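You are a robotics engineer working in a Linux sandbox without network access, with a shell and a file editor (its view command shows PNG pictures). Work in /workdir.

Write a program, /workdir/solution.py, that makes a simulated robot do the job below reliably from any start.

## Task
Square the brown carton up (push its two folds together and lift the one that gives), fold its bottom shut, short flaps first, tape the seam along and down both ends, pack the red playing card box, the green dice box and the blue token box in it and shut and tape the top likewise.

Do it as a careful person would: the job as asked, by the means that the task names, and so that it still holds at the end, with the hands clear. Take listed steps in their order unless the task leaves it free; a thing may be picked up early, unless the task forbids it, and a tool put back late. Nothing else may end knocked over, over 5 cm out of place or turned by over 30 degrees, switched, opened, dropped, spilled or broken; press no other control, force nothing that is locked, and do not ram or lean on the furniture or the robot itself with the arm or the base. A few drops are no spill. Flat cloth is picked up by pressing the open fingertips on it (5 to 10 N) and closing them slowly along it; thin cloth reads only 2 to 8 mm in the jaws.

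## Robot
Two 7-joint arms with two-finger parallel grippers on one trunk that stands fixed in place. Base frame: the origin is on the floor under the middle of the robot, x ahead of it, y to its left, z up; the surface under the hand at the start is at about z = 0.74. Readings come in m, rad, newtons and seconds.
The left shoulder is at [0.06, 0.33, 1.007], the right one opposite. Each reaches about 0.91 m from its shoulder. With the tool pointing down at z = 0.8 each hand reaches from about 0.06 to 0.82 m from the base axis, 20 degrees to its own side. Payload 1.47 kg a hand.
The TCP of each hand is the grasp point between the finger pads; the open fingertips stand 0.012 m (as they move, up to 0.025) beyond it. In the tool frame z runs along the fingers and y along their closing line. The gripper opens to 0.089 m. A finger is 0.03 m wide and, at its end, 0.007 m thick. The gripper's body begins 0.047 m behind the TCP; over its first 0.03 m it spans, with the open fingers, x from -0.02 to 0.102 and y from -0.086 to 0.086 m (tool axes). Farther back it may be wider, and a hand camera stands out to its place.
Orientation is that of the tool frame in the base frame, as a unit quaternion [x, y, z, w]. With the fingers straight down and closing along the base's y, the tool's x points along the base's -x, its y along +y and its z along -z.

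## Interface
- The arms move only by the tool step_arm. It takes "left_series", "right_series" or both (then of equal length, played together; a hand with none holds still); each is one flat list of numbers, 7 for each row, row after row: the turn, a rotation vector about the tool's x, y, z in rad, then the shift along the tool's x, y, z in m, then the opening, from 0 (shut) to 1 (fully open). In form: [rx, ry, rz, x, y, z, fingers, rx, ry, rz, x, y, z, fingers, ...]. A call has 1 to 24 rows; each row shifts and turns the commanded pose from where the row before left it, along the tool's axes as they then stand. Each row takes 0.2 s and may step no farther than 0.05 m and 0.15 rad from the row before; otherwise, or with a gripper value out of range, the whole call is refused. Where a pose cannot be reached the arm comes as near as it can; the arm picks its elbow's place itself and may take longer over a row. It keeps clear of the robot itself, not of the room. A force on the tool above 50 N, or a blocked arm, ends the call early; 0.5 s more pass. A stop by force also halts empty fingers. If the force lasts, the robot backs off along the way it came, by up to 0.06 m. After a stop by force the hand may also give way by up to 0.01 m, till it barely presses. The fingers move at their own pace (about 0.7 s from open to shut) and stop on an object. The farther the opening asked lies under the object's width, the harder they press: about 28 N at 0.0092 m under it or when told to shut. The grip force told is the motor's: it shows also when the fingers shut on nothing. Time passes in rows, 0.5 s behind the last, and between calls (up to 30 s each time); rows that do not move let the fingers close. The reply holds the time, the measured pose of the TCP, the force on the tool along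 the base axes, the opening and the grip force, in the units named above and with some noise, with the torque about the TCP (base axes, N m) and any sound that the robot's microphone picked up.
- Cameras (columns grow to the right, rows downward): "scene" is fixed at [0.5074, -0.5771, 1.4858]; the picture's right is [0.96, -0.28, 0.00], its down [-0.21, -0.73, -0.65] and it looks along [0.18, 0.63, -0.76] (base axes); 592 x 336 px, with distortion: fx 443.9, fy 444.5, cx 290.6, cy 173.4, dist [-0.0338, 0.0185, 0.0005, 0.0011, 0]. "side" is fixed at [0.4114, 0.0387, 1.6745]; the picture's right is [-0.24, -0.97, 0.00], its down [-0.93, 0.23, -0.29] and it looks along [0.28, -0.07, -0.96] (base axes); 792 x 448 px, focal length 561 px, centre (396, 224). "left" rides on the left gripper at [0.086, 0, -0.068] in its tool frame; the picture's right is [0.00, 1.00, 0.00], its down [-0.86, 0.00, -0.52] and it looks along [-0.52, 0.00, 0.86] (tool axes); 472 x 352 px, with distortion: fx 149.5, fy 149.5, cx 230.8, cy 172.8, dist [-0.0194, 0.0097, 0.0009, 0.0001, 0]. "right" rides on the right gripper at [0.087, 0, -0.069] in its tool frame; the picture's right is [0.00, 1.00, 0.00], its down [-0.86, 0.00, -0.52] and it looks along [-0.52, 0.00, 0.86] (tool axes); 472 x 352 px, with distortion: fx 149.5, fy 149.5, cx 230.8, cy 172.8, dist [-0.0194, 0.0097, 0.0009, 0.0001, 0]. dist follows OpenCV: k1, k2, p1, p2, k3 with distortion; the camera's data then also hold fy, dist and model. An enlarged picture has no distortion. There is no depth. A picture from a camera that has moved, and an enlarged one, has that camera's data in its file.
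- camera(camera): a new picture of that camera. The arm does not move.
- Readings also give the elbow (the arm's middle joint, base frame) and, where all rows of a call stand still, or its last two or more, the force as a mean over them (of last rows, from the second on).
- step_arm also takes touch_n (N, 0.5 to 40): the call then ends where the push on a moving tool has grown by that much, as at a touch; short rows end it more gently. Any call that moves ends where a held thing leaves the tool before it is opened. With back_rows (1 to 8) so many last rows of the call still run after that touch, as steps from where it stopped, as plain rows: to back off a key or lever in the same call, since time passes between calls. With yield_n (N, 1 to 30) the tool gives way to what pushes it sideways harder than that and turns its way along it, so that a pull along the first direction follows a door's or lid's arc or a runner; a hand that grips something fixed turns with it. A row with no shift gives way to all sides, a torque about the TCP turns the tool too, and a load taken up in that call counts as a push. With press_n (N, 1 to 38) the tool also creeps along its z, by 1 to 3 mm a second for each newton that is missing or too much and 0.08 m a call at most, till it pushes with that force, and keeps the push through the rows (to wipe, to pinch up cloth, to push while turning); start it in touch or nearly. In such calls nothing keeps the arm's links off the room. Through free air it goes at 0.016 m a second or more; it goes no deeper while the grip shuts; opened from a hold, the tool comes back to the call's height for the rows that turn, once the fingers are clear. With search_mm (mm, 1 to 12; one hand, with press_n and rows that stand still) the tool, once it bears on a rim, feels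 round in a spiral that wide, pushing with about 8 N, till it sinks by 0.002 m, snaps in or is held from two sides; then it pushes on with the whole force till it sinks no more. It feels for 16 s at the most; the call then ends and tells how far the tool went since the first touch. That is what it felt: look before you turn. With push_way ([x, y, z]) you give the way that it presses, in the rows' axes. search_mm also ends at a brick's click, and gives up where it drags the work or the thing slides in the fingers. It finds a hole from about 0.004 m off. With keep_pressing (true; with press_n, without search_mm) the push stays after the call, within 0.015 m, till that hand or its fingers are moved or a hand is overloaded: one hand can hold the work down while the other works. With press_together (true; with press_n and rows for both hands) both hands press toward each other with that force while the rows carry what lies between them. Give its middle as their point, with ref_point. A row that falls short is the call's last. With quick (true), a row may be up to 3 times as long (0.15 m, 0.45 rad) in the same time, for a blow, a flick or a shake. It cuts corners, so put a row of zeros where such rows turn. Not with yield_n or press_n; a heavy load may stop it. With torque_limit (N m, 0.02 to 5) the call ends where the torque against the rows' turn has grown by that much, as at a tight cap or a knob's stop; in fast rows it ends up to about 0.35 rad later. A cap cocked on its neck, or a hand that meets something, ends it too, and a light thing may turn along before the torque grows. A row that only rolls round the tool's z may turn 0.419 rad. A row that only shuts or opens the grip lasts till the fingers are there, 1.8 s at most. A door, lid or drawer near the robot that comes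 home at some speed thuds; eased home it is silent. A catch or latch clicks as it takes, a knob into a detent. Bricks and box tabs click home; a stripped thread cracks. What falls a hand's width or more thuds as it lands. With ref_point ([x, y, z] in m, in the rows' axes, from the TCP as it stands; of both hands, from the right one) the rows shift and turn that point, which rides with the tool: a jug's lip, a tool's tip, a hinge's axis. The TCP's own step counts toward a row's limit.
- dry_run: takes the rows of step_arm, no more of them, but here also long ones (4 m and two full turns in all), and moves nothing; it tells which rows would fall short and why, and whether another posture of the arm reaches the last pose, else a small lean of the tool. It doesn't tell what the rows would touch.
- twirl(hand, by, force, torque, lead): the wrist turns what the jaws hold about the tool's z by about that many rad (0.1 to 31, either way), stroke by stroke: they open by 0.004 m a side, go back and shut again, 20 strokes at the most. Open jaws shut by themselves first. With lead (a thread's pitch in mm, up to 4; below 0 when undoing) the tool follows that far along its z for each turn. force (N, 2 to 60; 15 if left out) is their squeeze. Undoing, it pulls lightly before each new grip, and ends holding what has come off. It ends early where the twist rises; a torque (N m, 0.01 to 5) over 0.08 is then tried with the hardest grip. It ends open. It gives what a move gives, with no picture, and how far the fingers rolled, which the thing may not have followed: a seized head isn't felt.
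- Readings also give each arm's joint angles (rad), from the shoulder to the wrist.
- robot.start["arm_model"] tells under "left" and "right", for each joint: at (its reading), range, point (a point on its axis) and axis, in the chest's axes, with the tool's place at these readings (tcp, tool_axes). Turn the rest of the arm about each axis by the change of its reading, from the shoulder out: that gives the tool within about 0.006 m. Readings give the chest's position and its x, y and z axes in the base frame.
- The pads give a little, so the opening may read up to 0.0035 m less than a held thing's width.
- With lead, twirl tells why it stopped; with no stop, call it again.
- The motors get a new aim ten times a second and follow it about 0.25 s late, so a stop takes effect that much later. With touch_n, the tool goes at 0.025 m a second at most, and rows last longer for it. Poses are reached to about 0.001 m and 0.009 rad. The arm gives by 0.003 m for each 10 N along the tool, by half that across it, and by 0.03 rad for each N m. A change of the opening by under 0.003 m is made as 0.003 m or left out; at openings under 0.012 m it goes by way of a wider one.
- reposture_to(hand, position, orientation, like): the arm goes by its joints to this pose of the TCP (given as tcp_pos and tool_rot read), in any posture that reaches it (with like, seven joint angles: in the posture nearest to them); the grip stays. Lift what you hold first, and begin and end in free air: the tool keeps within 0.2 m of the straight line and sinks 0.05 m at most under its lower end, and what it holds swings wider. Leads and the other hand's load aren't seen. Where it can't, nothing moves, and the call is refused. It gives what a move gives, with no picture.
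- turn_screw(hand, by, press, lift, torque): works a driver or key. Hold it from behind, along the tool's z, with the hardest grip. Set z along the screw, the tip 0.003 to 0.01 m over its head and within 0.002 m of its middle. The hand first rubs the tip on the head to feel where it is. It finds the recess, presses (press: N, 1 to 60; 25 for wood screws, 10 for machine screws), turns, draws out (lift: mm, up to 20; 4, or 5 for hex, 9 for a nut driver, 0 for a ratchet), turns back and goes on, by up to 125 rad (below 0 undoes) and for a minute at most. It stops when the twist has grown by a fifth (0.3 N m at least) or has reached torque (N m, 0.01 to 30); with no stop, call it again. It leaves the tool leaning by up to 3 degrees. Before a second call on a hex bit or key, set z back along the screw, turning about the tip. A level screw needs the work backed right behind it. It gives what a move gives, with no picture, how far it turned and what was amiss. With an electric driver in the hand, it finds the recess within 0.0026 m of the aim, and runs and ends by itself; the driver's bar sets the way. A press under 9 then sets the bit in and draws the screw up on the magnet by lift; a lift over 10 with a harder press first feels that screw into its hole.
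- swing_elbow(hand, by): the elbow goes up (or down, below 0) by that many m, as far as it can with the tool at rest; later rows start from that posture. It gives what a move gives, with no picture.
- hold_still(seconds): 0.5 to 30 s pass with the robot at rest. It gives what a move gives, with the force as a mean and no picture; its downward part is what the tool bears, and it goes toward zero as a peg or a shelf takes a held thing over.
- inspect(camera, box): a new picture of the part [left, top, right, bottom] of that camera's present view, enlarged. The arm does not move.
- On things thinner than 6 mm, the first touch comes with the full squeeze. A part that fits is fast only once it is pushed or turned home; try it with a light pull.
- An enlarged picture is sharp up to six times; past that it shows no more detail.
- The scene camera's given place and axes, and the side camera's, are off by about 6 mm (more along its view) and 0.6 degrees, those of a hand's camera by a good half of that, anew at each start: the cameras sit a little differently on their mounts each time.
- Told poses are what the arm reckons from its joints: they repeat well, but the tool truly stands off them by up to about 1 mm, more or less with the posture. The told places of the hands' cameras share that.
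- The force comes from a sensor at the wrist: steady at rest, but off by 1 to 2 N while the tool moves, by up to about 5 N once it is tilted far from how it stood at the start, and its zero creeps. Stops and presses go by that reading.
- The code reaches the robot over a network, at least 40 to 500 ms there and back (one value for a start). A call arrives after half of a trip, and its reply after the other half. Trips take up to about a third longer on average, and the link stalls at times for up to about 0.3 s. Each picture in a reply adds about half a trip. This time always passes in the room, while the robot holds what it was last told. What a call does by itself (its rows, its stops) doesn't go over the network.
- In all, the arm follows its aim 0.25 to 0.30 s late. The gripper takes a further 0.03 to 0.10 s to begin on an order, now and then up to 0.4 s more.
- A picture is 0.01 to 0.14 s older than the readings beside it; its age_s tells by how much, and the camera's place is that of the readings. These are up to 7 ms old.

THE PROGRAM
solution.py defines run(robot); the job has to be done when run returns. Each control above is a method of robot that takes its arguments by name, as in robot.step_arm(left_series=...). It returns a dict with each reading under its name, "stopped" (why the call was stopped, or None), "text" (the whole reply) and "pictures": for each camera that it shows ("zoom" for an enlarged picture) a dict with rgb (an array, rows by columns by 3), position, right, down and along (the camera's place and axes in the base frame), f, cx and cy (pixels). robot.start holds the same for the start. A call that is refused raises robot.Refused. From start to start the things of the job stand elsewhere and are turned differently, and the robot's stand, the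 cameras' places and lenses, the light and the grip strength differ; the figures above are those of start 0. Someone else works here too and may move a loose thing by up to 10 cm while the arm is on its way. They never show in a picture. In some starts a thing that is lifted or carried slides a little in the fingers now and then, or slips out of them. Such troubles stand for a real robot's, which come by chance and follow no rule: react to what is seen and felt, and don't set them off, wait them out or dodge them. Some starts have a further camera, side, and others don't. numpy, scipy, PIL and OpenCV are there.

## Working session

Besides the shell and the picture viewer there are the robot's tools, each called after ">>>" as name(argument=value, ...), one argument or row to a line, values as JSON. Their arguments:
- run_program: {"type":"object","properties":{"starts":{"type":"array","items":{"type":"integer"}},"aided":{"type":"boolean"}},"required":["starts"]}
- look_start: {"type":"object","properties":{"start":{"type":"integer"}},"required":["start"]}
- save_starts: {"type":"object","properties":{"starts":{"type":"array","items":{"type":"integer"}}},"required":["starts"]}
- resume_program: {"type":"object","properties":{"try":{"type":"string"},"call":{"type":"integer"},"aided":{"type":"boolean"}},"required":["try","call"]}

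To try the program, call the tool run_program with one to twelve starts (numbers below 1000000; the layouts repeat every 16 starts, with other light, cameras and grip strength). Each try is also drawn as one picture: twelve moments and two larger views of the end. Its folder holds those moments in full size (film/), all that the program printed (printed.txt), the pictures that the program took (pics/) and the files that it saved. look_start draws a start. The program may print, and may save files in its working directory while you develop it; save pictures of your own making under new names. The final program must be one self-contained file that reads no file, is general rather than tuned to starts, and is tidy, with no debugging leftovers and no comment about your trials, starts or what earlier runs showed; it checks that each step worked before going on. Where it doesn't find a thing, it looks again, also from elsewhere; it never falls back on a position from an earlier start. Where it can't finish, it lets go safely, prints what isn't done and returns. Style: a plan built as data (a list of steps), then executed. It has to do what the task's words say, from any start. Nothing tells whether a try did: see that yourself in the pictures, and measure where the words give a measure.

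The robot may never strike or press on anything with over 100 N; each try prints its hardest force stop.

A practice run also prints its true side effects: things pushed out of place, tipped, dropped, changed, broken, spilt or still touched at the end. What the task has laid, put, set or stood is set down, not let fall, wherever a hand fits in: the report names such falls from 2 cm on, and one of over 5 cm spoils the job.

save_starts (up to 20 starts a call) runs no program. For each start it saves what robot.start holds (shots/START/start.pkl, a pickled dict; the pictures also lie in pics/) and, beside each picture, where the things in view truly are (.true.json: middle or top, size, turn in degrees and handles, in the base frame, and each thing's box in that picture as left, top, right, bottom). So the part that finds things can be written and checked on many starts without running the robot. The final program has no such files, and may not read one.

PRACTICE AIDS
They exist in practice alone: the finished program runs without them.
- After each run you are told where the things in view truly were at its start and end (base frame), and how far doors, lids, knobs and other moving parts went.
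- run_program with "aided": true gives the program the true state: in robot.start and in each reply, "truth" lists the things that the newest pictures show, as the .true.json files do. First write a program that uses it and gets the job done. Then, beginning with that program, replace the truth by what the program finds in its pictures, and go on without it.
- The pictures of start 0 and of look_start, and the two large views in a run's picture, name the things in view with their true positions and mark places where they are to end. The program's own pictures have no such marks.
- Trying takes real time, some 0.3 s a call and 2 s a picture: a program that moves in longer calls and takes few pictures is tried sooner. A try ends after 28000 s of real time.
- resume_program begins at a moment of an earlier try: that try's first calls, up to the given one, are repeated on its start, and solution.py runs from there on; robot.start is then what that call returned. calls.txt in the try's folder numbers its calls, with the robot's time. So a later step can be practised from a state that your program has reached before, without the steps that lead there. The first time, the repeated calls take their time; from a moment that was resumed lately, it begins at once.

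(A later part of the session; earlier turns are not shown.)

```bash
cd /workdir; cat src/g_bench.py src/h_room.py src/i_flat.py
```

```text
# ---------------------------------------------------------------------------- what is known of the table

WALLS, NEAR, RIGHT, FAR, LEFT = range(5)  # the carton's angles: between its walls, and the folds of its upper flaps


class Bench:
    """Where the things are and what state the carton is in, kept up to date by looking."""

    def __init__(self, rig):
        self.rig = rig
        self.places = {}
        self.front = None        # the table's front edge, heading into the table
        self.leftmost = None     # how far to the left along that edge the table is known to go
        self.stance = "lying"
        self.angles = np.array([2.0, 0, 0, 0, 0])
        self.lower = 0           # the fold of the lower flaps
        self.packed = []
        self.attempt = 0         # how often the present step has been tried before
        rig.obstacles = partial(self.blocks, "carton", "leaflet")

    @property
    def carton(self):
        return self.places["carton"]

    @property
    def top(self):
        """The height of the carton's highest point."""
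        return edge_points(self.blocks("carton"), 0.03)[:, 2].max() - TABLE

    def shape(self, name):
        if name == "carton":
            return carton_blocks(self.stance, self.angles[0], self.angles[1:], self.lower)
        return {"gun": gun_blocks, "leaflet": leaflet_blocks}.get(name, lambda: box_blocks(name))()

    def blocks(self, *names):
        return [block for name in names if name in self.places for block in stood(self.shape(name), self.places[name])]

    def others(self, *names):
        return self.blocks(*(name for name in self.places if name not in names and name not in self.packed))

    def overviews(self):
        """Pictures of the whole table from high up, each time with two more from elsewhere."""
        views = []
        self.rig.rise(0.35)
        for x, left, right in ((0.47, 0.04, -0.55), (0.56, 0.14, -0.38), (0.40, -0.06, -0.66)):
            ways = {hand: [Pose(np.array([x, y, TABLE + 0.37]), tool_axes(-Z, -SIDE[hand] * Y), 1.0)]
                    for hand, y in zip(HANDS, (left, right)) if not self.rig.holding[hand]}
            self.rig.approach(**ways)
            views += [self.rig.picture(hand) for hand in ways]
            yield views

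    def sight(self, name, hand, reaches=(0.025, 0.15)):
        """Looks for the gun or a box near its known place, from where the hand is. True if it is there."""
        look, outline = LOOKS[name], Outline(lambda: self.shape(name), spacing=0.005)
        for reach in reaches:
            views = [self.rig.picture(hand, edge_points(self.blocks(name), 0.02), reach + 0.02)]
            place, contrast = spot(views, look, self.places[name], reach, self.blocks(*{"gun", "red"} - {name}))
            fit = outline.refine(views, outline.search(views, place, 0.012, 12 if name == "gun" else 90, 0.003, 4))
            if contrast > 0.17 and fit.support > 0.5:
                self.places[name] = fit.place
                return True
        return False

    def in_hand(self, hand, grasped):
        """How the thing in a hand hangs, as a pose in the tool's axes; `grasped` is the hand at the thing lying at the origin."""
        name, pose = self.rig.holding[hand], self.rig.measured(hand)
        rot = grasped.rot @ pose.rot.T
        points = (edge_points(stood(self.shape(name), Place(0, 0, 0)), 0.02) - grasped.pos) @ rot + pose.pos
        views = [self.rig.picture(hand, points, 0.02).placed(rot, grasped.pos - rot @ pose.pos)]

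        def hanging(droop, sunk):
            pivot, spin = grasped.pos - TABLE * Z, turn_matrix(np.radians(droop) * grasped.rot[:, 1])
            return spin, pivot - spin @ pivot - 0.001 * sunk * Z

        outline = Outline(lambda *slip: [block.placed(*hanging(*slip)) for block in self.shape(name)], (0, 0), 0.004)
        shapes = list(itertools.product(range(-12, 13, 4), range(-3, 10, 3)))
        fit = outline.refine(views, outline.search(views, Place(0, 0, 0), 0.015, 0, 0.003, shapes=shapes))
        if fit.support < 0.4:
            raise Failure(f"the {name} is not in the hand as it should be")
        spin, shift = hanging(*fit.angles)
        return Pose((fit.place.world(shift) - grasped.pos) @ grasped.rot, grasped.rot.T @ fit.place.axes @ spin, pose.grip)

    def seek(self, names):
        """Looks all over the table for the gun or for boxes."""
        missing = list(names)
        for views in self.overviews():
            for name in list(missing):
                self.places[name] = spot(views, LOOKS[name], Place(0.55, -0.25, 0), 0.65, self.blocks(*{"gun"} - {name}))[0]
                free = [hand for hand in HANDS if not self.rig.holding[hand]]
                if self.sight(name, min(free, key=lambda hand: abs(self.rig.aim[hand].pos[1] - self.places[name].y)), (0.025,)):
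                    missing.remove(name)
            if not missing:
                return views
        raise Failure("not found: " + ", ".join(missing))

    def fit_carton(self, views, reach, turn, choices):
        """Matches the carton with pictures. The angles that have choices are measured, the others kept."""
        def build(*free):
            angles = self.angles.copy()
            angles[list(choices)] = free
            return carton_blocks(self.stance, angles[0], angles[1:], self.lower)

        coarse, fine = (Outline(build, self.angles[list(choices)], spacing) for spacing in (0.014, 0.008))
        place = self.carton if reach < 0.03 else coarse.search(views, self.carton, reach, turn, 0.008, 5)
        shapes = [(angle, *coarse.angles[1:]) for angle in choices.get(WALLS, ())]
        place = coarse.search(views, place, 0.02 + 0.001 * len(shapes), 12, shapes=shapes)
        if choices:
            coarse.angles = coarse.bend(views, place, dict(enumerate(choices.values())))
            place = coarse.search(views, place, 0.008, 3, 0.002, 1.5)
            coarse.angles = coarse.bend(views, place, dict(enumerate(choices.values())))
        return fine.refine(views, place, coarse.angles)

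    def sight_carton(self, hands=HANDS, choices=None):
        """Looks for the carton near its known place, from where the hands are. True if it is there."""
        choices = choices or {}
        for reach, turn in ((0.02, 12), (0.13, 40)):
            views = [self.rig.picture(hand, edge_points(self.blocks("carton"), 0.03), reach) for hand in hands]
            fit = self.fit_carton(views, reach, turn, choices)
            if fit.support > 0.45:
                self.places["carton"] = fit.place
                self.angles[list(choices)] = fit.angles
                return True
        return False

    def stand_by(self, hands=HANDS, rise=0.0):
        """Takes hands to their places above the carton's ends."""
        height = max(self.top, 0.12) + 0.08 + rise
        poses = beside(self.carton._replace(yaw=np.clip(self.carton.yaw, -115, -70)), height)
        self.rig.rise(height - 0.03, hands)
        self.rig.approach(**{hand: [self.rig.arms[hand].within_reach(poses[hand])] for hand in hands})

    def view_carton(self, hands=HANDS, choices=None):
        """Measures the carton from above its ends, if need be from higher up."""
        for rise in (0.0, 0.1):
            self.stand_by(hands, rise)
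            if self.sight_carton(hands, choices):
                return self.carton
        raise Failure("the carton is not to be seen as it should stand")

    def confirm(self, name, hands=HANDS):
        """A last look before touching a thing."""
        before = self.places[name]
        seen = self.sight_carton(hands) if name == "carton" else self.sight(name, hands[0])
        after = self.places[name]
        if not seen or before.distance(after) > 0.008 or abs(wrap(after.yaw - before.yaw, 90)) > 6:
            raise Moved(f"the {name} is not where it was")
        self.places[name] = before


# ---------------------------------------------------------------------------- choosing where to work

def cheapest(cost, start, reach, turn):
    """The place of least cost around a start, on ever finer grids."""
    for share in (1, 0.3, 0.1):
        steps = np.linspace(-share, share, 7)
        start = min((Place(start.x + x * reach, start.y + y * reach, start.yaw + yaw * turn)
                     for x in steps for y in steps for yaw in (steps[::2] if turn else [0])), key=cost)
    return start


def strain(rig, pairs):
    """The cost of poses that stretch the arms or fold them tight."""
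    stretches = np.array([rig.arms[hand].stretch(pose) for pair in pairs for hand, pose in pair.items()])
    return lacking(FULL_STRETCH - stretches, 0.03, 0.012) + lacking(stretches, 0.2, 0.015)


def crowding(bench, footprint, wanted, box_cost=np.inf):
    """The cost, as a function of its place, of bringing a footprint of blocks near the things on the table."""
    things = [(edge_points(bench.blocks(name), 0.012), *((0.01, box_cost) if name in BOXES else (0.005, np.inf)))
              for name in bench.places if name != "carton" and name not in bench.packed]
    return lambda place: sum(min(lacking(clearance(place.local(points), footprint), wanted, weight), most)
                             for points, weight, most in things)


def overhang(bench, points, wanted):
    """The cost of points that are not well on the table."""
    depth, left, _ = bench.front.local(points).T
    return lacking(depth, wanted, 0.008) + lacking(bench.leftmost - left, 0.0, 0.01)


def handy_yaw(rig, place):
    """The carton's heading that suits the right wrist when it tapes, and keeps it clear of the left arm."""
    return 0.68 * yaw_of(place.at() - rig.arms["right"].shoulder) - 88


def squaring_cost(bench):
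    """The cost, as a function of the flat carton's place, of squaring it there."""
    room = crowding(bench, [Block(np.array([-0.017, 0, 0]), (0.187, 0.116, 0.06)), Block(0.005 * X, (0.21, 0.02, 0.06))], 0.02)

    def cost(flat):
        base = flat.shifted(-WIDTH / 2)
        pairs = [on_folds(base, 0, -0.017), {"right": on_folds(base, 135, 0)["right"]}, clamping(base, FLANK, 0, (0.02, 0.04), 0)]
        return (room(flat) + strain(bench.rig, pairs) + ((flat.yaw + 90) / 15) ** 2 + ((flat.x - 0.5) / 0.08) ** 2
                + overhang(bench, flat.world([(-0.17, -0.05, 0), (0.17, -0.05, 0)]), 0.04))
    return cost


WORK_ROOM = [Block(np.zeros(3), (END + 0.02, 0.125, 0.06)), Block(0.2 * Z, (0.3, 0.16, 0.1))]


def work_place(bench, box_cost=np.inf):
    """Where the standing carton is best folded, taped and packed."""
    room = crowding(bench, WORK_ROOM, 0.025, box_cost)

    def cost(place):
        pairs = [{"left": on_lid(place, "on flaps", *SIDE_HOLD, 0, 0.02)}, clamping(place, 0.14, 90, (0.015, 0.032), 0.02),
                 on_long_flaps(place, "on flaps", 0, 0.02, 0.1), on_short_flaps(place, "on flaps", 150)]
        return (room(place) + strain(bench.rig, pairs) + ((place.yaw - handy_yaw(bench.rig, place)) / 3) ** 2
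                + ((place.x - 0.48) / 0.04) ** 2 + ((place.y + 0.19) / 0.1) ** 2
                + overhang(bench, place.world([(-END, -FLANK, 0), (END, -FLANK, 0)]), 0.03))
    return cheapest(cost, Place(0.5, -0.2, -78), 0.18, 18)


def sliding_route(bench, goal):
    """Places that take the flat carton toward a goal, round the other things, as far as one stroke can turn it."""
    room, start = crowding(bench, [Block(np.zeros(3), (0.172, 0.117, 0.06))], 0.025), bench.carton
    reach = min(1.0, 45 / max(abs(wrap(goal.yaw - start.yaw)), 1))

    def detour(direct):
        return cheapest(lambda place: room(place) + (place.distance(direct) / 0.04) ** 2
                        + overhang(bench, place.world([(-0.07, 0, 0), (0.07, 0, 0)]), 0.04), direct, 0.09, 0)
    return [start] + [goal if share == 1 else detour(start.toward(goal, share)) for share in np.linspace(0, reach, 6)[1:]]


def sliding_spots(bench, route):
    """Where along the flat carton the left and the right hand best press to take it along a route."""
    def cost(spots):
        pairs = [on_flat(bench.rig, place, spots, 0) for place in route]
        apart = []
        for pair, (hand, other) in itertools.product(pairs, (HANDS, HANDS[::-1])):
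            arm = Place(*pair[hand].pos[:2], yaw_of(pair[hand].pos - bench.rig.arms[hand].shoulder))
            ahead, aside, _ = arm.local(pair[other].pos)
            apart.append(max(ahead, SIDE[hand] * aside))
        return (strain(bench.rig, pairs) + lacking(apart, 0.15, 0.01) + lacking(np.ptp(spots), 0.22, 0.02) + (sum(spots) / 0.1) ** 2
                + overhang(bench, [place.at(along) for place in route for along in spots], 0.03))
    return min(itertools.permutations(np.linspace(-0.15, 0.15, 11), 2), key=cost)


# ---------------------------------------------------------------------------- steps: from flat to square

def find_carton(bench):
    """Finds the flat carton. Three views of it from each hand then tell how the cameras sit on their mounts."""
    rig, shots = bench.rig, []
    coarse, fine = (Outline(lambda: bench.shape("carton"), spacing=spacing) for spacing in (0.012, 0.008))
    for views in bench.overviews():
        place, contrast = spot(views, LOOKS["carton"], Place(0.55, -0.2, 0), 0.35)
        fit = coarse.refine(views, coarse.search(views, place, 0.04, 180, 0.008, 4))
        if contrast > 0.15 and fit.support > 0.35:
            break
    else:
        raise Failure("the carton is not to be seen")
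    flat = bench.places["carton"] = fit.place._replace(yaw=wrap(fit.place.yaw + 90) - 90)
    for turn, height in ((125, 0.32), (85, 0.2), (40, 0.32)):
        poses = {}
        for hand, arm in rig.arms.items():
            pos = np.array([min(flat.x, 0.55), flat.y - 0.13 * SIDE[hand], TABLE + height])
            poses[hand] = arm.within_reach(Pose(pos, tool_axes(-Z, heading(yaw_of(pos - arm.shoulder) - SIDE[hand] * turn)), 1.0))
        rig.move(**poses)
        for hand in HANDS:
            view = rig.picture(hand, edge_points(bench.blocks("carton"), 0.03), 0.02)
            shots.append((hand, rig.measured(hand), view, fine.refine([view], coarse.search([view], flat, 0.02, 6))))
    if any(fit.support < 0.4 or fit.place.distance(flat) > 0.016 for *_, fit in shots):
        raise Moved("the views of the carton do not agree")
    rig.mount_error = mount_errors(shots, fine)


def find_the_rest(bench):
    views = bench.seek(["gun", *BOXES])
    bench.front = border(views, Place(0.2, -0.25, 0), 0.4, 0.7, 0, 1)[0]
    bench.places["leaflet"] = border(views, bench.front.shifted(0.28), 0.35, 0.42, 0.35, -1)[0]
    bench.leftmost = max(bench.front.local(bench.places[name].at())[1] for name in BOXES)


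def make_room(bench):
    """Slides the flat carton under two fingertips to where both hands have room and reach to square it."""
    rig, cost = bench.rig, squaring_cost(bench)
    goal = cheapest(cost, Place(0.5, -0.25, -90), 0.18, 24)
    for _ in range(6):
        flat = bench.view_carton()
        if cost(flat) < cost(goal) + 1 or flat.distance(goal) < 0.006 and abs(flat.yaw - goal.yaw) < 3:
            return
        route = sliding_route(bench, goal)
        spots = sliding_spots(bench, route)
        rig.approach(**series([on_flat(rig, flat, spots, 0.14)] + [on_flat(rig, place, spots, 0) for place in route]))
        bench.confirm("carton")
        rig.move(rest=2, **on_flat(rig, flat, spots, 0.008))
        rig.tare(*HANDS)
        gap = rig.bear(lambda gap: on_flat(rig, flat, spots, gap), -0.003, 6, 0.0006, -0.009)
        rig.move(step=0.012, **series([on_flat(rig, place, spots, gap) for place in route]))
        bench.places["carton"] = route[-1]
    raise Failure("the carton does not follow the hands")


def square(bench):
    """Opens the walls, bends them well past square and lets them come back slowly."""
    rig, any_angle = bench.rig, {WALLS: np.arange(2, 120, 6)}
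    place = bench.view_carton(choices=any_angle if bench.attempt else None)
    start = np.clip(bench.angles[WALLS], 2, 90)
    base = place.shifted(-WIDTH / 2 * cos(bench.angles[WALLS]))
    ready = on_folds(base, start, 0.009)
    rig.approach(**{hand: [pose.moved(0.13 * Z), pose, on_folds(base, 90, 0)[hand]] for hand, pose in ready.items()})
    bench.confirm("carton")
    rig.move(step=0.012, rest=2, **ready)
    rig.tare(*HANDS)
    if start < 12:
        break_folds(rig, base)
    rig.move(step=0.008, turn=0.05, **series([on_folds(base, angle, -0.0035) for angle in np.linspace(max(start, 30), 90, 7)]))
    rig.shift("right", -0.002 * Z)
    rig.move(step=0.02, left=[at_fold(base, "left", along, height, 27) for along, height in ((-0.106, 0.02), (-0.12, 0.08), (-0.24, 0.2))])
    rig.move(step=0.013, rest=2, right=[on_folds(base, angle, -0.002)["right"] for angle in range(94, 140, 5)])
    rig.move(step=0.008, rest=2, right=[on_folds(base, angle, -0.002)["right"].moved(np.interp(angle, (90, 120), (0.004, 0)) * Z)
                                        for angle in range(135, 89, -5)])
    rig.shift("right", 0.012 * Z, step=0.002)
    bench.places["carton"], bench.angles[WALLS] = base, 90
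    bench.view_carton(choices=any_angle)
    if abs(bench.angles[WALLS] - 90) > 7 + 2 * bench.attempt:
        raise Failure("the walls are not square")


def break_folds(rig, base):
    """Pushes the two folds together, harder each time, and lifts the right one until the walls have opened to 30 degrees."""
    lifting = [on_folds(base, angle, gap) for angle, gap in ((9, -0.014), (15, -0.009), (22, -0.005), (30, -0.004))]
    rig.bear(lambda gap: on_folds(base, 0, gap), -0.006, 8, 0.0007, -0.014)
    rig.move(step=0.003, **on_folds(base, 8, -0.007))
    for force in (29, 36, 42):
        rig.bear(lambda gap: on_folds(base, 8, gap), -0.0007 * force, force, 0.0007, -0.04)
        rig.move(step=0.008, **series(lifting))
        if np.linalg.norm(rig.force("right") - rig.force("left")) < 20:
            return
        rig.move(step=0.008, **series(lifting[::-1]))
    rig.move(step=0.004, **series([on_folds(base, 0, -0.007), on_folds(base, 0, 0.009)]))
    raise Failure("the folds do not give")
```

```bash
cd /workdir; cat src/j_fold.py src/k_tape.py src/l_pack.py src/z_plan.py
```

```text
# ---------------------------------------------------------------------------- steps: rolling and folding

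# For the roll into each stance: where the hands clamp (toward the robot, up) and how far their fingers are spread.
CLAMPS = {"on flaps": (0.015, 0.032, 0.55), "lying": (0.04, 0.015, 0.35), "upright": (0.023, 0.03, 0.35)}


def roll(bench, stance):
    """Clamps the carton between both hands and rolls it a quarter turn away from the robot, onto the work place."""
    rig, start = bench.rig, bench.view_carton()
    goal, low, high = work_place(bench), MIDDLE[bench.stance], MIDDLE[stance]
    *hold, spread = CLAMPS[stance]
    carry = 0.06 if start.distance(goal) > 0.03 else 0.012

    def hands(share, lift, gap, grip=spread):
        height = low * cos(90 * share) + high * sin(90 * share) + lift
        return clamping(start.toward(goal, share), height, 90 * share, hold, gap, grip)

    rig.approach(**series([hands(0, bench.top - low + 0.07, 0.06)] + [hands(0, 0, 0)] + [hands(share, carry, 0) for share in np.linspace(0, 1, 7)] + [hands(1, 0.1, 0.06)]))
    rig.move(**hands(0, 0.07, 0.05))
    rig.settle(*HANDS)
    bench.confirm("carton")
    rig.move(step=0.025, rest=2, **hands(0, 0, 0.015))
    rig.tare(*HANDS)
    gap = rig.bear(lambda gap: hands(0, 0, gap), -0.004, 8, 0.0005, -0.012)
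    rig.move(step=0.02, **series([hands(share, carry, gap) for share in np.linspace(0, 1, 13)] + [hands(1, 0.012, gap)]))
    rig.move(step=0.004, rest=1, **hands(1, 0, gap))
    rig.move(step=0.004, **hands(1, 0, 0.004, spread + 0.1))
    rig.move(step=0.02, **series([hands(1, 0, 0.025), hands(1, 0.1, 0.06)]))
    if stance == "lying":
        bench.lower, bench.angles[NEAR:] = 90, 0
    bench.places["carton"], bench.stance = goal, stance
    bench.view_carton(choices={WALLS: np.arange(74, 107, 4)})


def bend_flaps(bench, flaps, poses, goal, rest):
    """Bends two opposite flaps to an angle and eases them back to where they should rest. Returns their folds.

    At first the fingers wipe toward the hinges, which presses the light carton down so that it does not slide.
    """
    rig, any_fold = bench.rig, dict.fromkeys(flaps, np.arange(-60, max(goal, 20) * 0.5 + 40, 4))
    hands = partial(poses, bench.view_carton(choices=any_fold), bench.stance)
    start, way = bench.angles[list(flaps)], np.sign(goal)
    upright = way * np.maximum(way * start, 0)
    rig.approach(**series([raised(hands(start, 0.01, 0.06), 0.08), hands(goal / 2), hands(goal)]))
    rig.move(**hands(start, 0.01, 0.06))
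    rig.move(step=0.012, rest=1, **series([hands(folds, 0, np.interp(abs(folds - upright).min(), (0, 40), (0.06, 0.04)))
                                           for folds in np.linspace(upright, goal, abs(goal) // 10)]))
    rig.move(step=0.012, **series([hands(fold) for fold in np.linspace(goal, rest - 15 * way, 8)[1:]]))
    bench.angles[list(flaps)] = rest
    bench.view_carton(choices=any_fold)
    return bench.angles[list(flaps)]


def fold_short_flaps(bench):
    """Bends both short flaps far in, so that they spring back to level."""
    if bend_flaps(bench, (LEFT, RIGHT), on_short_flaps, 165, 90).min() < 76:
        raise Failure("a short flap has sprung back too far")


def fold_long_flaps(bench):
    """Folds both long flaps down; they spring back half way."""
    if bend_flaps(bench, (NEAR, FAR), on_long_flaps, 92, 42).min() < 25:
        raise Failure("a long flap is not folded")


def spread_flaps(bench):
    """Bends the long flaps outward to make room for a hand."""
    if bend_flaps(bench, (NEAR, FAR), partial(on_long_flaps, face=-1, tilt=20), -90, -40).max() > -25:
        raise Failure("a long flap is still in the way")


# ---------------------------------------------------------------------------- steps: taping

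ON_END, ON_LID = END + ROLLER_RADIUS, ROLLER_RADIUS
# The roller's way: along, height, the gun's lean, and which way the surface faces (None round a corner).
STRIP_START = [(ON_END, -0.066, 5, 90), (ON_END, -0.038, 5, 90), (ON_END, -0.008, 5, 90), (ON_END - 0.001, 0.001, 5, None),
               (0.108, 0.01, 5, None), (0.097, ON_LID, 5, 0), (0.07, ON_LID, 5, 0), (0.045, ON_LID, 5, 0)]
STRIP_REST = [(0.02, ON_LID, 10, 0), (-0.005, ON_LID, 12, 0), (-0.03, ON_LID, 18, 0), (-0.055, ON_LID, 28, 0),
              (-0.078, ON_LID, 38, 0), (-0.098, ON_LID, 47, 0)]
STRIP_END = [(-0.111, 0.009, 48, None), (-ON_END - 0.002, -0.002, 48, None), (-ON_END, -0.011, 48, None), (-ON_END, -0.011, 48, -90),
             (-ON_END, -0.03, 48, -90), (-ON_END, -0.05, 48, -90), (-ON_END, -0.07, 48, -90)]
ROLLER_FORCE = 6.5


def take_gun(bench):
    rig = bench.rig
    if rig.holding["right"]:
        return
    rig.rise(0.33, ["right"])
    rig.approach(right=[on_gun(bench.places["gun"], lift) for lift in (0.28, 0, 0.37)])
    rig.move(right=on_gun(bench.places["gun"], 0.14))
    if not bench.sight("gun", "right"):
        bench.seek(["gun"])
        raise Moved("the gun is not where it was")
    place = bench.places["gun"]
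    rig.move(right=on_gun(place, 0.07))
    rig.settle("right")
    bench.confirm("gun", ["right"])
    if rig.move(step=0.01, touch=10, right=on_gun(place)):
        raise Failure("the hand meets something above the handle")
    rig.grip(right=0.0)
    if abs(rig.width("right") - 0.022) > 0.004:
        rig.grip(right=0.55)
        raise Failure("the handle is not between the fingers")
    rig.holding["right"] = "gun"
    rig.shift("right", 0.03 * Z, step=0.006)


def tape(bench):
    """With the left hand holding the flaps down, rolls one strip up the right end, along the seam and down the left end."""
    rig, stance = bench.rig, bench.stance
    grasped = on_gun(Place(0, 0, 0))
    held = Pose((TABLE * Z - grasped.pos) @ grasped.rot, grasped.rot.T, 0.0)
    ready = taping(bench.carton.shifted(END + 0.12, 0, -20), "on flaps", held, 0, 0.1, 5)
    rig.rise(0.4, ["right"])
    rig.approach((-5, 65), right=[ready] + [taping(bench.carton, stance, held, *where) for *where, _ in STRIP_START + STRIP_REST + STRIP_END])
    place = bench.view_carton(["left"])
    held = bench.in_hand("right", grasped)
    push = ROLLER_FORCE

    def gun(*where):
        return taping(place, stance, held, *where)

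    def left(hold, grip, gap):
        return on_lid(place, stance, *hold, grip, gap)

    def roll_along(way):
        nonlocal push
        for *where, facing in way:
            if facing is None:
                rig.move(step=0.007, right=gun(*where))
                push = ROLLER_FORCE
                continue
            for _ in range(4):
                rig.move(step=0.007, turn=0.06, rest=2, right=gun(*where, facing, push))
                missing = ROLLER_FORCE - rig.force("right") @ (Z * cos(facing) + place.along * sin(facing))
                push += np.clip(0.8 * missing, -5, 5)
                if missing < 2:
                    break
            else:
                raise Failure("the roller does not bear on the carton")

    rig.approach((0, 85), left=[left(SEAM_HOLD, 0.75, 0.12), left(SEAM_HOLD, 0, 0), left(SIDE_HOLD, 0, 0)])
    rig.move(rest=2, left=left(SEAM_HOLD, 0.75, 0.05))
    rig.tare("left")
    rig.move(step=0.005, left=[left(SEAM_HOLD, grip, gap) for grip, gap in ((0.65, 0.02), (0.5, 0), (0.3, -0.003))])
    rig.bear(lambda gap: {"left": left(SEAM_HOLD, 0.2, gap)}, -0.008, 17, 0.0005, -0.02)
    rig.move(rest=2, right=[gun(ON_END + 0.04, 0.0, 5), gun(ON_END + 0.015, -0.062, 5)])
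    rig.tare("right")
    rig.sounds.clear()
    roll_along(STRIP_START)
    if "rip" not in rig.sounds:
        raise Failure("the tape has not taken hold")
    rig.move(step=0.02, rest=2, left=[left(SEAM_HOLD, 0.3, 0.025), left(SIDE_HOLD, 0.0, 0.025), left(SIDE_HOLD, 0.0, 0.008)])
    rig.tare("left")
    rig.bear(lambda gap: {"left": left(SIDE_HOLD, 0.0, gap)}, -0.009, 21, 0.0005, -0.022)
    roll_along(STRIP_REST)
    rig.zero["right"] += place.along * (rig.force("right") @ place.along)
    roll_along(STRIP_END)
    for lean in (43, 39, 35, 31, 27):
        if "snap" not in rig.sounds:
            rig.move(step=0.005, turn=0.05, rest=2, right=gun(-ON_END, -0.07, lean, -90, push))
    rig.move(step=0.006, right=gun(-ON_END - 0.02, -0.066, 35))
    rig.move(left=[left(SIDE_HOLD, 0.0, 0.02), left(SIDE_HOLD, 0.0, 0.04).moved(0.03 * place.across)])
    rig.move(step=0.025, right=[gun(-ON_END - 0.02, 0.06, 25), gun(0.0, 0.08, 10), ready])
    bench.angles[NEAR:] = 90
    bench.view_carton(["left"])


def return_gun(bench):
    rig, place = bench.rig, bench.places["gun"]
    rig.approach(right=[on_gun(place, lift, 0.0) for lift in (0.37, 0, 0.3)])
    rig.move(right=on_gun(place, 0.08, 0.0))
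    rig.settle("right")
    laid = carrying(bench.in_hand("right", on_gun(Place(0, 0, 0))), place.at(), place.axes)
    rig.move(step=0.02, right=laid.moved(0.015 * Z))
    rig.move(step=0.003, touch=3, right=laid.moved(-0.006 * Z))
    rig.holding["right"] = None
    rig.grip(right=0.55)
    rig.move(step=0.02, right=on_gun(place, 0.14))
    if not bench.sight("gun", "right"):
        raise Failure("the gun does not lie where it was put")
    rig.rise(0.33, ["right"])
    rig.approach(right=[beside(bench.carton, 0.33)["right"]])


# ---------------------------------------------------------------------------- steps: packing

# Across and height of each box in the carton. They are stacked in the middle, so that the short flaps can dip past them.
SEATS = {"red": (0.0, BOARD), "green": (-0.034, BOARD + 0.02), "blue": (0.031, BOARD + 0.02)}


def seat(carton, colour, grasp, turn):
    return carton.shifted(0, SEATS[colour][0], turn - grasp.turn)


def choose_grasp(bench, colour):
    """The grasp, and the hand's turn in the carton, with the most room and reach at both ends; and its cost."""
    place, size = bench.places[colour], BOXES[colour]
    around, inside = bench.others(colour), bench.blocks("carton", *bench.packed)
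    options = []
    for tilt, offset, turn in itertools.product(range(-30, 31, 10), np.linspace(-1, 1, 7) * (size[1] / 2 - 0.016), (0, 180)):
        grasp = Grasp("left", 0, tilt, offset)
        packing = grasp.pose(colour, seat(bench.carton, colour, grasp, turn), SEATS[colour][1], 0.005)
        there = lacking(hand_room(packing, inside), 0.006, 0.002) + (tilt / 25) ** 2 + (offset / 0.02) ** 2
        for hand, way in itertools.product(HANDS, range(0, 360, 90 if size[1] < 0.06 else 180)):
            arm, grasp = bench.rig.arms[hand], Grasp(hand, way, tilt, offset)
            picking = grasp.pose(colour, place, 0, 0.01)
            cost = there + 2 * (hand == "right") + lacking([FULL_STRETCH - arm.stretch(pose) for pose in (picking, picking.moved(0.08 * Z), packing.moved(0.18 * Z))], 0.01, 0.004)
            cost += lacking([145 - abs(arm.twist(pose) + 12) for pose in (picking, packing)], 0, 6)
            if cost < 100:
                options.append((cost + lacking(hand_room(picking, around), 0.006, 0.001), grasp, turn))
    return min(options, default=(np.inf, None, None))


def look_at_box(bench, colour):
    """Brings the nearer hand above a box and measures its place. Returns that hand."""
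    rig, place = bench.rig, bench.places[colour]
    hand = "left" if place.y > bench.carton.y - 0.1 else "right"
    step_aside(bench, hand)
    ahead = unit((place.at() - rig.arms[hand].shoulder) * (1, 1, 0))
    rig.approach(**{hand: [rig.arms[hand].within_reach(Pose(place.at(height=0.25) - 0.06 * ahead, leaning(-ahead, 12, ahead), 1.0))]})
    if not bench.sight(colour, hand):
        bench.seek([colour])
        raise Moved(f"the {colour} box is not where it was")
    return hand


def step_aside(bench, working):
    """Lifts both hands over the flaps and takes the idle one out of the way."""
    rig, idle = bench.rig, HANDS[working == "left"]
    rig.rise(0.24)
    rig.approach(**{idle: [Pose(np.array([0.45, -0.48 * SIDE[idle] - 0.12, TABLE + 0.33]), tool_axes(-Z, -SIDE[idle] * Y), 1.0)]})


def slide_box(bench, colour, hand, reserved=()):
    """Slides a box under a fingertip to a free place within easy reach."""
    rig, arm, start = bench.rig, bench.rig.arms[hand], bench.places[colour]
    around = bench.others(colour)

    def cost(place):
        way = np.linspace(start.at(height=0.01), place.at(height=0.01), 6)
        return (lacking(clearance(way[2:], around), 0.055, 0.01) + lacking(clearance(way[-1], [*around, *reserved]), 0.08, 0.012)
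                + lacking(0.64, np.linalg.norm((place.at() - arm.shoulder)[:2]), 0.01) + overhang(bench, [place.at()], 0.06)
                + ((place.distance(start) - 0.04) / 0.08) ** 2)

    goal = cheapest(cost, start, 0.18, 0)

    def finger(place, gap):
        return {hand: fingering(arm, place.at(height=BOXES[colour][2]), gap)}

    rig.approach(**{hand: [arm.within_reach(finger(start, 0.2)[hand]), finger(start, 0)[hand], finger(goal, 0)[hand]]})
    rig.move(rest=2, **{hand: [finger(start, gap)[hand] for gap in (0.05, 0.008)]})
    rig.tare(hand)
    gap = rig.bear(lambda gap: finger(start, gap), -0.002, 4, 0.0006, -0.008)
    rig.move(step=0.01, **{hand: [finger(goal, gap)[hand], finger(goal, 0.02)[hand]]})
    bench.places[colour] = goal


def clear_work_place(bench):
    """Slides aside any box that lies where the carton is to stand."""
    reserved = stood(WORK_ROOM, work_place(bench, box_cost=6))
    for colour in BOXES:
        if clearance(edge_points(bench.blocks(colour)), reserved) < 0:
            slide_box(bench, colour, look_at_box(bench, colour), reserved)
            look_at_box(bench, colour)


def pack(bench, colour):
    rig = bench.rig
    for _ in range(3):
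        looking = look_at_box(bench, colour)
        cost, grasp, turn = choose_grasp(bench, colour)
        if cost < 12:
            break
        slide_box(bench, colour, looking)
    else:
        raise Failure(f"the {colour} box cannot be grasped")
    hand, place, floor = grasp.hand, bench.places[colour], SEATS[colour][1]
    step_aside(bench, hand)
    above = rig.arms[hand].within_reach(grasp.pose(colour, place, 0.21, 0.015))
    over = grasp.pose(colour, seat(bench.carton, colour, grasp, turn), 0.2, -0.002)
    rig.approach(**{hand: [above, grasp.pose(colour, place), above, *rig.arms[hand].way_round(above, over)]})
    rig.move(**{hand: grasp.pose(colour, place, 0.06, 0.015)})
    rig.settle(hand)
    bench.confirm(colour, [hand])
    if rig.move(step=0.01, touch=6, **{hand: grasp.pose(colour, place, 0, 0.01)}):
        raise Failure(f"the hand meets something at the {colour} box")
    shut = grasp.pose(colour, Place(0, 0, 0), 0, -0.002)
    rig.grip(**{hand: shut.grip})
    if rig.reading[hand + "_grasp_force"] < 5:
        rig.grip(**{hand: 1.0})
        raise Failure(f"the {colour} box is not between the fingers")
    rig.holding[hand] = colour
    rig.shift(hand, 0.05 * Z, step=0.015)
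    rig.move(**{hand: above.opened(shut.grip)})
    rig.approach(**{hand: [over, over.moved(-0.2 * Z)]})
    if not bench.sight_carton([hand]):
        raise Failure("the carton is not under the hand")
    held, goal = bench.in_hand(hand, shut), seat(bench.carton, colour, grasp, turn)
    rig.move(step=0.025, **{hand: [carrying(held, goal.at(height=height), goal.axes) for height in (0.17, floor + 0.045)]})
    rig.move(step=0.004, touch=3, **{hand: carrying(held, goal.at(height=floor - 0.004), goal.axes)})
    rig.holding[hand] = None
    rig.grip(**{hand: shut.grip + 0.16})
    rig.shift(hand, 0.06 * Z, step=0.015)
    bench.packed.append(colour)
    bench.places[colour] = goal
    rig.rise(0.22, [hand])


# ---------------------------------------------------------------------------- the plan

class Step(NamedTuple):
    title: str
    action: object
    arguments: tuple = ()


PLAN = [
    Step("find the carton", find_carton),
    Step("find the tape gun, the boxes and the free room", find_the_rest),
    Step("clear a place to work", clear_work_place),
    Step("slide the carton clear", make_room),
    Step("square the carton", square),
    Step("stand it bottom up", roll, ("on flaps",)),
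    Step("fold the bottom's short flaps", fold_short_flaps),
    Step("fold the bottom's long flaps", fold_long_flaps),
    Step("take the tape gun", take_gun),
    Step("tape the bottom", tape),
    Step("put the gun back", return_gun),
    Step("lay the carton on its side", roll, ("lying",)),
    Step("stand it upright", roll, ("upright",)),
    Step("spread the top's long flaps", spread_flaps),
    Step("pack the red playing card box", pack, ("red",)),
    Step("pack the green dice box", pack, ("green",)),
    Step("pack the blue token box", pack, ("blue",)),
    Step("fold the top's short flaps", fold_short_flaps),
    Step("fold the top's long flaps", fold_long_flaps),
    Step("take the tape gun again", take_gun),
    Step("tape the top", tape),
    Step("put the gun back for good", return_gun),
]
ATTEMPTS = 4


def let_go(bench):
    bench.rig.rise(0.3)


def perform(bench, step):
    """Tries a step a few times, each time from what is then to be seen. True if it worked."""
    for bench.attempt in range(ATTEMPTS):
        try:
            step.action(bench, *step.arguments)
            return True
        except Failure as trouble:
            print(f"{step.title}: {trouble}")
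            let_go(bench)
    return False


def run(robot):
    bench = Bench(Rig(robot))
    for index, step in enumerate(PLAN):
        if not perform(bench, step):
            print("Not done: " + "; ".join(step.title for step in PLAN[index:]))
            return
    print("The carton is packed and taped.")
```

```bash
cd /workdir; cat dev/fake.py dev/all.sh dev/harness.py dev/build.py
```

```text
"""kinematic dry run: python fake.py layouts [v] [stop=n]"""
from off import *
import traceback
L=pickle.load(open('/workdir/dev/layouts.pkl','rb'))
START=pickle.load(open('/workdir/shots/9/start.pkl','rb'))
WEIGHT=np.ones(7); LOGS=[]; VERB='v' in sys.argv
class Fake:
    class Refused(Exception): pass
    def __init__(s):
        s.start=START; s.rep=[]; s.arms={h:Arm(h,START['arm_model'][h],np.array(START['chest position'])) for h in HANDS}
        s.q={h:np.array(START[h+'_joint angles']) for h in HANDS}; s.g=dict(left=1,right=1); s.t=0
        s.cmd={h:s.arms[h].forward(s.q[h])[:2] for h in HANDS}; s.start=dict(START,**s.reply())
    def reply(s,text=''):
        r=dict(t=s.t,text=text,stopped=None)
        for h in HANDS:
            p,R=s.arms[h].forward(s.q[h])[:2]
            r.update({h+'_tcp_pos':p,h+'_tool_rot':Rotation.from_matrix(R).as_quat(),h+'_wrist_force':np.zeros(3),h+'_gripper_width':s.g[h]*FULL_OPENING,h+'_joint angles':s.q[h]})
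        return r
    def where(s): return '>'.join([f.name for f in traceback.extract_stack() if f.filename=='<string>' and f.name not in('play','move','call','shift','grip','perform','<lambda>')])
    def note(s,h):
        a=s.arms[h]; q=s.q[h]; p,R,P,_=a.forward(q)
        LOGS.append(dict(w=s.w,h=h,q=q,sw=a.swivel(q),P=P,pose=Pose(p,R,s.g[h]),room=np.minimum(q-a.limits[:,0],a.limits[:,1]-q)))
        if s.check: s.check(LOGS[-1])
    check=None
    def step_arm(s,**a):
        rows={h:np.reshape(a[h+'_series'],(-1,7)) for h in HANDS if h+'_series' in a}; s.w=s.where()
        for i in range(len(next(iter(rows.values())))):
            s.t+=.2
            for h,r in rows.items():
                p,R=s.cmd[h]; p,R=s.cmd[h]=p+R@r[i,3:6],R@turn_matrix(r[i,:3]); s.g[h]+=np.clip(r[i,6]-s.g[h],-.28,.28); arm=s.arms[h]; q=s.q[h]
                for k in range(25):
                    pos,rot,P,A=arm.forward(q); e=np.r_[p-pos,turn_vector(R@rot.T)]
                    if np.linalg.norm(e)<2e-4: break
                    J=np.vstack([np.cross(A,pos-P).T,A.T])*WEIGHT; dq=WEIGHT*(J.T@np.linalg.solve(J@J.T+1e-4*np.eye(6),e))
                    q=np.clip(q+dq*min(1,.1/abs(dq).max()),arm.limits[:,0],arm.limits[:,1])
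                s.q[h]=q; s.note(h)
                if np.linalg.norm(e)>.004:
                    print('   SHORT',s.w,h,np.round(q,1)); s.cmd[h]=(pos,rot); return s.reply('out of reach')
        s.t+=.7; s.say(rows); return s.reply()
    def say(s,hs):
        if VERB: print(s.w,*['%s sw%.0f %s'%(h[0],s.arms[h].swivel(s.q[h]),np.round(s.q[h],1)) for h in hs])
    def reposture_to(s,hand,position,orientation,like):
        s.w=s.where(); q0=s.q[hand]; s.rep.append(s.w.split('>')[0][:6]+hand[0].upper())
        for k in np.linspace(0,1,9)[1:]: s.q[hand]=q0+k*(np.array(like)-q0); s.note(hand)
        s.cmd[hand]=s.arms[hand].forward(s.q[hand])[:2]; s.t+=3; s.say([hand]); return s.reply()
def layout(n):
    l=L[n]; b=Bench(Rig(Fake())); b.front=Place(*l['front']); b.places={k:Place(*l[k]) for k in('leaflet','gun','carton',*BOXES)}
    b.places['carton']=b.carton._replace(yaw=wrap(b.carton.yaw+90)-90); b.leftmost=max(b.front.local(b.places[k].at())[1] for k in BOXES); return b
Bench.sight_carton=lambda *a,**k:True; Bench.sight=lambda *a,**k:True; Rig.picture=lambda *a,**k:None
def _bear(s,poses_at,gap,*a): s.move(**poses_at(max(gap,-.004))); return gap
Rig.bear=_bear
Bench.in_hand=lambda s,hand,g: Pose((TABLE*Z-g.pos)@g.rot,g.rot.T,s.rig.aim[hand].grip)
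class Loud(list):
    def __contains__(s,x): return True
def _force(s,hand):
    f=sys._getframe(1)
    if f.f_code.co_name=='roll_along': l=f.f_locals; return 6.5*(Z*cos(l['facing'])+l['place'].along*sin(l['facing']))
    return np.zeros(3)
Rig.force=_force
def segd(a,b,c,d):
    A=np.linspace(a,b,8);B=np.linspace(c,d,8); return np.linalg.norm(A[:,None]-B,axis=-1).min()
def dry(n,stop=99):
    b=layout(n); b.rig.sounds=Loud(); b.rig.reading.update(left_grasp_force=20,right_grasp_force=20); last={}; worst={}; T=[b.rig.robot.t]
    def flag(k,e,v,lim):
        if v<lim: worst[k]=min(worst.get(k,(9e9,)),(v,e['w'].split('>')[-1][:6]+e['h'][0].upper()))
    def check(e):
        h=e['h']; last[h]=e; P=e['P']; o=last.get(HANDS[h=='left'])
        flag('J%d'%(e['room'].argmin()+1),e,e['room'].min(),.12); flag('sw-',e,e['sw'],-35); flag('sw+',e,-e['sw'],-100)
        arm=np.concatenate([np.linspace(P[3],P[5],6),np.linspace(P[5],e['pose'].pos-.15*e['pose'].rot[:,2],4)])
        flag('armz',e,arm[:,2].min()-TABLE,.12); flag('mast',e,np.linalg.norm(arm[:,:2]-(-.1,0),axis=1).min(),.2)
        e['L']=b.rig.arms[h].links(e['q']); flag('armleaf',e,clearance(e['L'],b.blocks('leaflet'))-LINK_RADIUS,.015); flag('armcarton',e,clearance(e['L'],b.blocks('carton'))-LINK_RADIUS,.012)
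        pts=hand_points(round(float(e['pose'].grip),1))[::5]@e['pose'].rot.T+e['pose'].pos
        if b.rig.holding[h]=='gun':
            g=on_gun(Place(0,0,0)); gp=(edge_points(stood(gun_blocks(),Place(0,0,0)),.02)-g.pos)@g.rot@e['pose'].rot.T+e['pose'].pos; pts=np.r_[pts,gp]
            if 'repost' in e['w']: flag('guncarton',e,clearance(gp,b.blocks('carton')),.04); flag('gunlow',e,gp[:,2].min()-TABLE,.12)
        e['pts']=pts
        for k in b.places:
            if k in b.packed or k==b.rig.holding[h] or k=='gun' and 'gun' in e['w'] or k in cur.arguments: continue
            if k=='carton' and not any(w in e['w'] for w in('repost','approach','stand_by','gun','pack')) or k=='carton' and 'rise' in e['w']: continue
            flag(k,e,clearance(pts,b.blocks(k)),.008 if k!='carton' else .003)
        if o:
            flag('hands',e,min(clearance(pts,hand_blocks(o['pose'])),clearance(o['pts'],hand_blocks(e['pose']))),.008)
            flag('arms',e,np.linalg.norm(e['L'][:,None]-o['L'],axis=-1).min()-2*LINK_RADIUS,.02)
    next(b.overviews()); b.rig.robot.check=check; out=[]
    for i,cur in list(enumerate(PLAN))[2:stop]:
        try: cur.action(b,*cur.arguments)
        except Failure as e: out.append('%d FAIL %s'%(i,e)); b.rig.holding=dict.fromkeys(HANDS); stop=0
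        out+=['%d %s %s %s'%(i,w,k,'%.1f'%v if k[0] in 'Js' else int(1e3*v)) for k,(v,w) in worst.items()]; worst.clear()
        if not stop: break
    print('L%d'%n,np.round(b.carton,2),'t%.0f'%b.rig.robot.t,'rep',','.join(b.rig.robot.rep) if 'r' in sys.argv else len(b.rig.robot.rep),' | '.join(out))
if __name__=='__main__':
    stop=[int(a[5:]) for a in sys.argv if a.startswith('stop=')]
    for n in [int(a) for a in sys.argv[1:] if a.isdigit()] or range(16): dry(n,*stop)
export OMP_NUM_THREADS=1; cd /workdir/dev; python fake.py 0 1 2 3 4 5 6 7 $@ > /tmp/a.txt 2>&1 & python fake.py 8 9 10 11 12 13 14 15 $@ > /tmp/b.txt 2>&1; wait; cat /tmp/a.txt /tmp/b.txt | cut -c1-330
import pickle, os, sys, time, glob, traceback
np.set_printoptions(precision=4, suppress=True, linewidth=170)
TRUTH={}; SEEN={}; COUNT=[0]; VIEWS=[]; BENCH=[None]; LOG=open('log.txt','w'); BRIEF=[]
def log(*a): print(COUNT[0],*a,file=LOG); LOG.flush()
def _note(r):
    for t in r.get('truth') or []:
        k=t['name'].replace('brown carton ',''); TRUTH[k]=t; SEEN[k]=COUNT[0]
_call=Rig.call
def _where():
    fs=[f for f in traceback.extract_stack() if f.name not in('_where','_call2','play','move','call','<module>','shift','grip','run','perform','<lambda>','<listcomp>','_picture2','picture','wrapped') and f.filename==_call.__code__.co_filename]
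    return '>'.join(f.name for f in fs[:3])+''
def _call2(s,name,**a):
    try: r=_call(s,name,**a)
    except s.robot.Refused as e: log('REFUSED',name,str(e)[:200]); COUNT[0]+=int(CFG.get('refcount',0)); raise
    COUNT[0]+=1; _note(r)
    if name!='inspect':
        extra=[l for l in r['text'].split('\n') if not l.startswith(('t:','left_','right_','chest','left joints','right joints','stops so far'))]
        hs=[h for h in HANDS if h+'_series' in a or a.get('hand')==h]
        log('t%.0f'%r['t'],_where(),*['%s F%s w%.1f e%.1f sw%.0f q%s'%(h[0].upper(),np.round(s.force(h),1),1e3*s.width(h),1e3*np.linalg.norm(s.measured(h).pos-s.aim[h].pos),s.arms[h].swivel(s.joints(h)),np.round(s.joints(h)[4:],1)) for h in hs],('TEXT '+' | '.join(extra)[:260]) if extra else '')
    return r
Rig.call=_call2
_picture=Rig.picture
def _picture2(s,hand,*a,**k):
    v=_picture(s,hand,*a,**k); v.pose=s.measured(hand); v.hand=hand; VIEWS.append(v); del VIEWS[:-8]; return v
Rig.picture=_picture2
def plain(o):
    if isinstance(o,(Pose,Place,Block,Fit)): return ('@',type(o).__name__,[plain(x) for x in o])
    if isinstance(o,(Rig,Bench,Arm,View)): return ('@@',type(o).__name__,{k:plain(v) for k,v in o.__dict__.items() if k not in('robot','tones','unhidden','obstacles')})
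    if isinstance(o,dict): return {k:plain(v) for k,v in o.items() if k not in('pictures','truth')}
    if isinstance(o,list): return [plain(v) for v in o]
    return o
def rich(o):
    if isinstance(o,tuple) and len(o)==3 and isinstance(o[0],str) and o[0]=='@': return globals()[o[1]](*[rich(x) for x in o[2]])
    if isinstance(o,tuple) and len(o)==3 and isinstance(o[0],str) and o[0]=='@@':
        x=object.__new__(globals()[o[1]]); x.__dict__.update(rich(o[2])); return x
    if isinstance(o,dict): return {k:rich(v) for k,v in o.items()}
    if isinstance(o,list): return [rich(v) for v in o]
    return o
def fresh(n=2): return {k:t for k,t in TRUTH.items() if SEEN[k]>COUNT[0]-n}
def keep(tag,views,**more):
    b=BENCH[0]
    pickle.dump(plain(dict(tag=tag,views=list(views),truth=fresh(len(views)),T=fresh(len(views)),bench={k:v for k,v in b.__dict__.items() if k!='rig'},**more)),open('shot_%04d_%s.pkl'%(COUNT[0],tag),'wb'))
exec(open('/workdir/dev/truth.py').read())
_fit=Bench.fit_carton
def _fit2(s,views,reach,turn,choices):
    t=time.process_time(); f=_fit(s,views,reach,turn,choices); keep('carton',views,args=[reach,turn,choices],fit=f)
    log('FIT',s.stance,'n%d'%len(views),'at',np.round(f.place,3),'sup %.2f'%f.support,dict(zip(choices,np.round(f.angles).astype(int).tolist())),carton_error(fresh(len(views)),s,f),'%.1fs'%(time.process_time()-t)); return f
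Bench.fit_carton=_fit2
_sight=Bench.sight
def _sight2(s,name,*a,**k):
    r=_sight(s,name,*a,**k); keep(name,VIEWS[-1:]); T=fresh(1).get(NAMES[name])
    log('SIGHT',name,r,np.round(s.places[name],3),'err',err(s.places[name],Place(*T['centre'][:2],T['yaw']),360 if name=='gun' else 180) if T else '?'); return r
Bench.sight=_sight2
def _sig(r): return np.r_[r['t']/100,r['left_tcp_pos'],r['right_tcp_pos']]
def run(robot):
    first=0; t0=time.time()
    if robot.start['t']>0.5:
        fs=glob.glob('/workdir/dev/st/*.st'); f=min(fs,key=lambda f:(round(np.linalg.norm(np.array(os.path.basename(f)[:-3].split('_'),float)-_sig(robot.start)),3),-os.path.getmtime(f)))
        bench,first,COUNT[0],tr=pickle.load(open(f,'rb')); bench=rich(bench); bench.rig.robot=robot; bench.rig.reading.update(robot.start); TRUTH.update(tr); SEEN.update(dict.fromkeys(tr,-9))
        log('resumed',os.path.basename(f),_sig(robot.start))
        for o,n in((bench,Bench(bench.rig)),):
            for k,v in n.__dict__.items(): o.__dict__.setdefault(k,v)
        bench.rig.obstacles=partial(bench.blocks,'carton','leaflet')
    else: bench=Bench(Rig(robot))
    BENCH[0]=bench; _note(robot.start)
    globals()['ATTEMPTS']=int(CFG.get('tries',ATTEMPTS))
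    try:
        for i in range(first,len(PLAN)+1):
            pickle.dump((plain(bench),i,COUNT[0],TRUTH),open('/workdir/dev/st/'+'_'.join('%.4f'%x for x in _sig(bench.rig.reading))+'.st','wb'))
            BRIEF.append('%d@%d'%(i,COUNT[0]))
            if i>=int(CFG.get('stop',len(PLAN))): break
            log('=====',i,PLAN[i].title)
            if not perform(bench,PLAN[i]): print('GAVE UP',i,PLAN[i].title); break
        if 'after' in globals(): after(bench)
    except Exception: print(traceback.format_exc()[-900:])
    print(' '.join(BRIEF),'t %.0f real %.0f'%(bench.rig.reading['t'],time.time()-t0))
_inhand=Bench.in_hand
def _inhand2(s,hand,grasped):
    name=s.rig.holding[hand]; r=None
    try: r=_inhand(s,hand,grasped); return r
    finally:
        p=s.rig.measured(hand); keep('held'+name,VIEWS[-1:],grasped=grasped); T=fresh(1).get(NAMES[name])
        if r is not None:
            c=p.pos+p.rot@(r.pos+r.rot@((GUN_MIDDLE if name=='gun' else BOXES[name][2]/2)*Z))
            log('HELD',name,'slip',np.round(1e3*(grasped.rot@r.pos+grasped.pos-TABLE*Z),1),np.round(np.degrees(turn_vector(grasped.rot@r.rot)),1),'err',np.round(1e3*(c-T['centre']),1) if T else '?')
Bench.in_hand=_inhand2
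"""usage: build.py [final] | [scratch.py] [key=value ...]   -> /workdir/solution.py"""
import sys,glob
src=''.join(open(f).read() for f in sorted(glob.glob('/workdir/src/*.py')))
args=sys.argv[1:]
if args!=['final']:
    cfg=dict(a.split('=',1) for a in args if '=' in a)
    src+='\n\nCFG=%r\n'%cfg+open('/workdir/dev/harness.py').read()
    for a in args:
        if '=' not in a: src+='\n'+open('/workdir/dev/'+a).read()
open('/workdir/solution.py','w').write(src); compile(src,'solution.py','exec')
```

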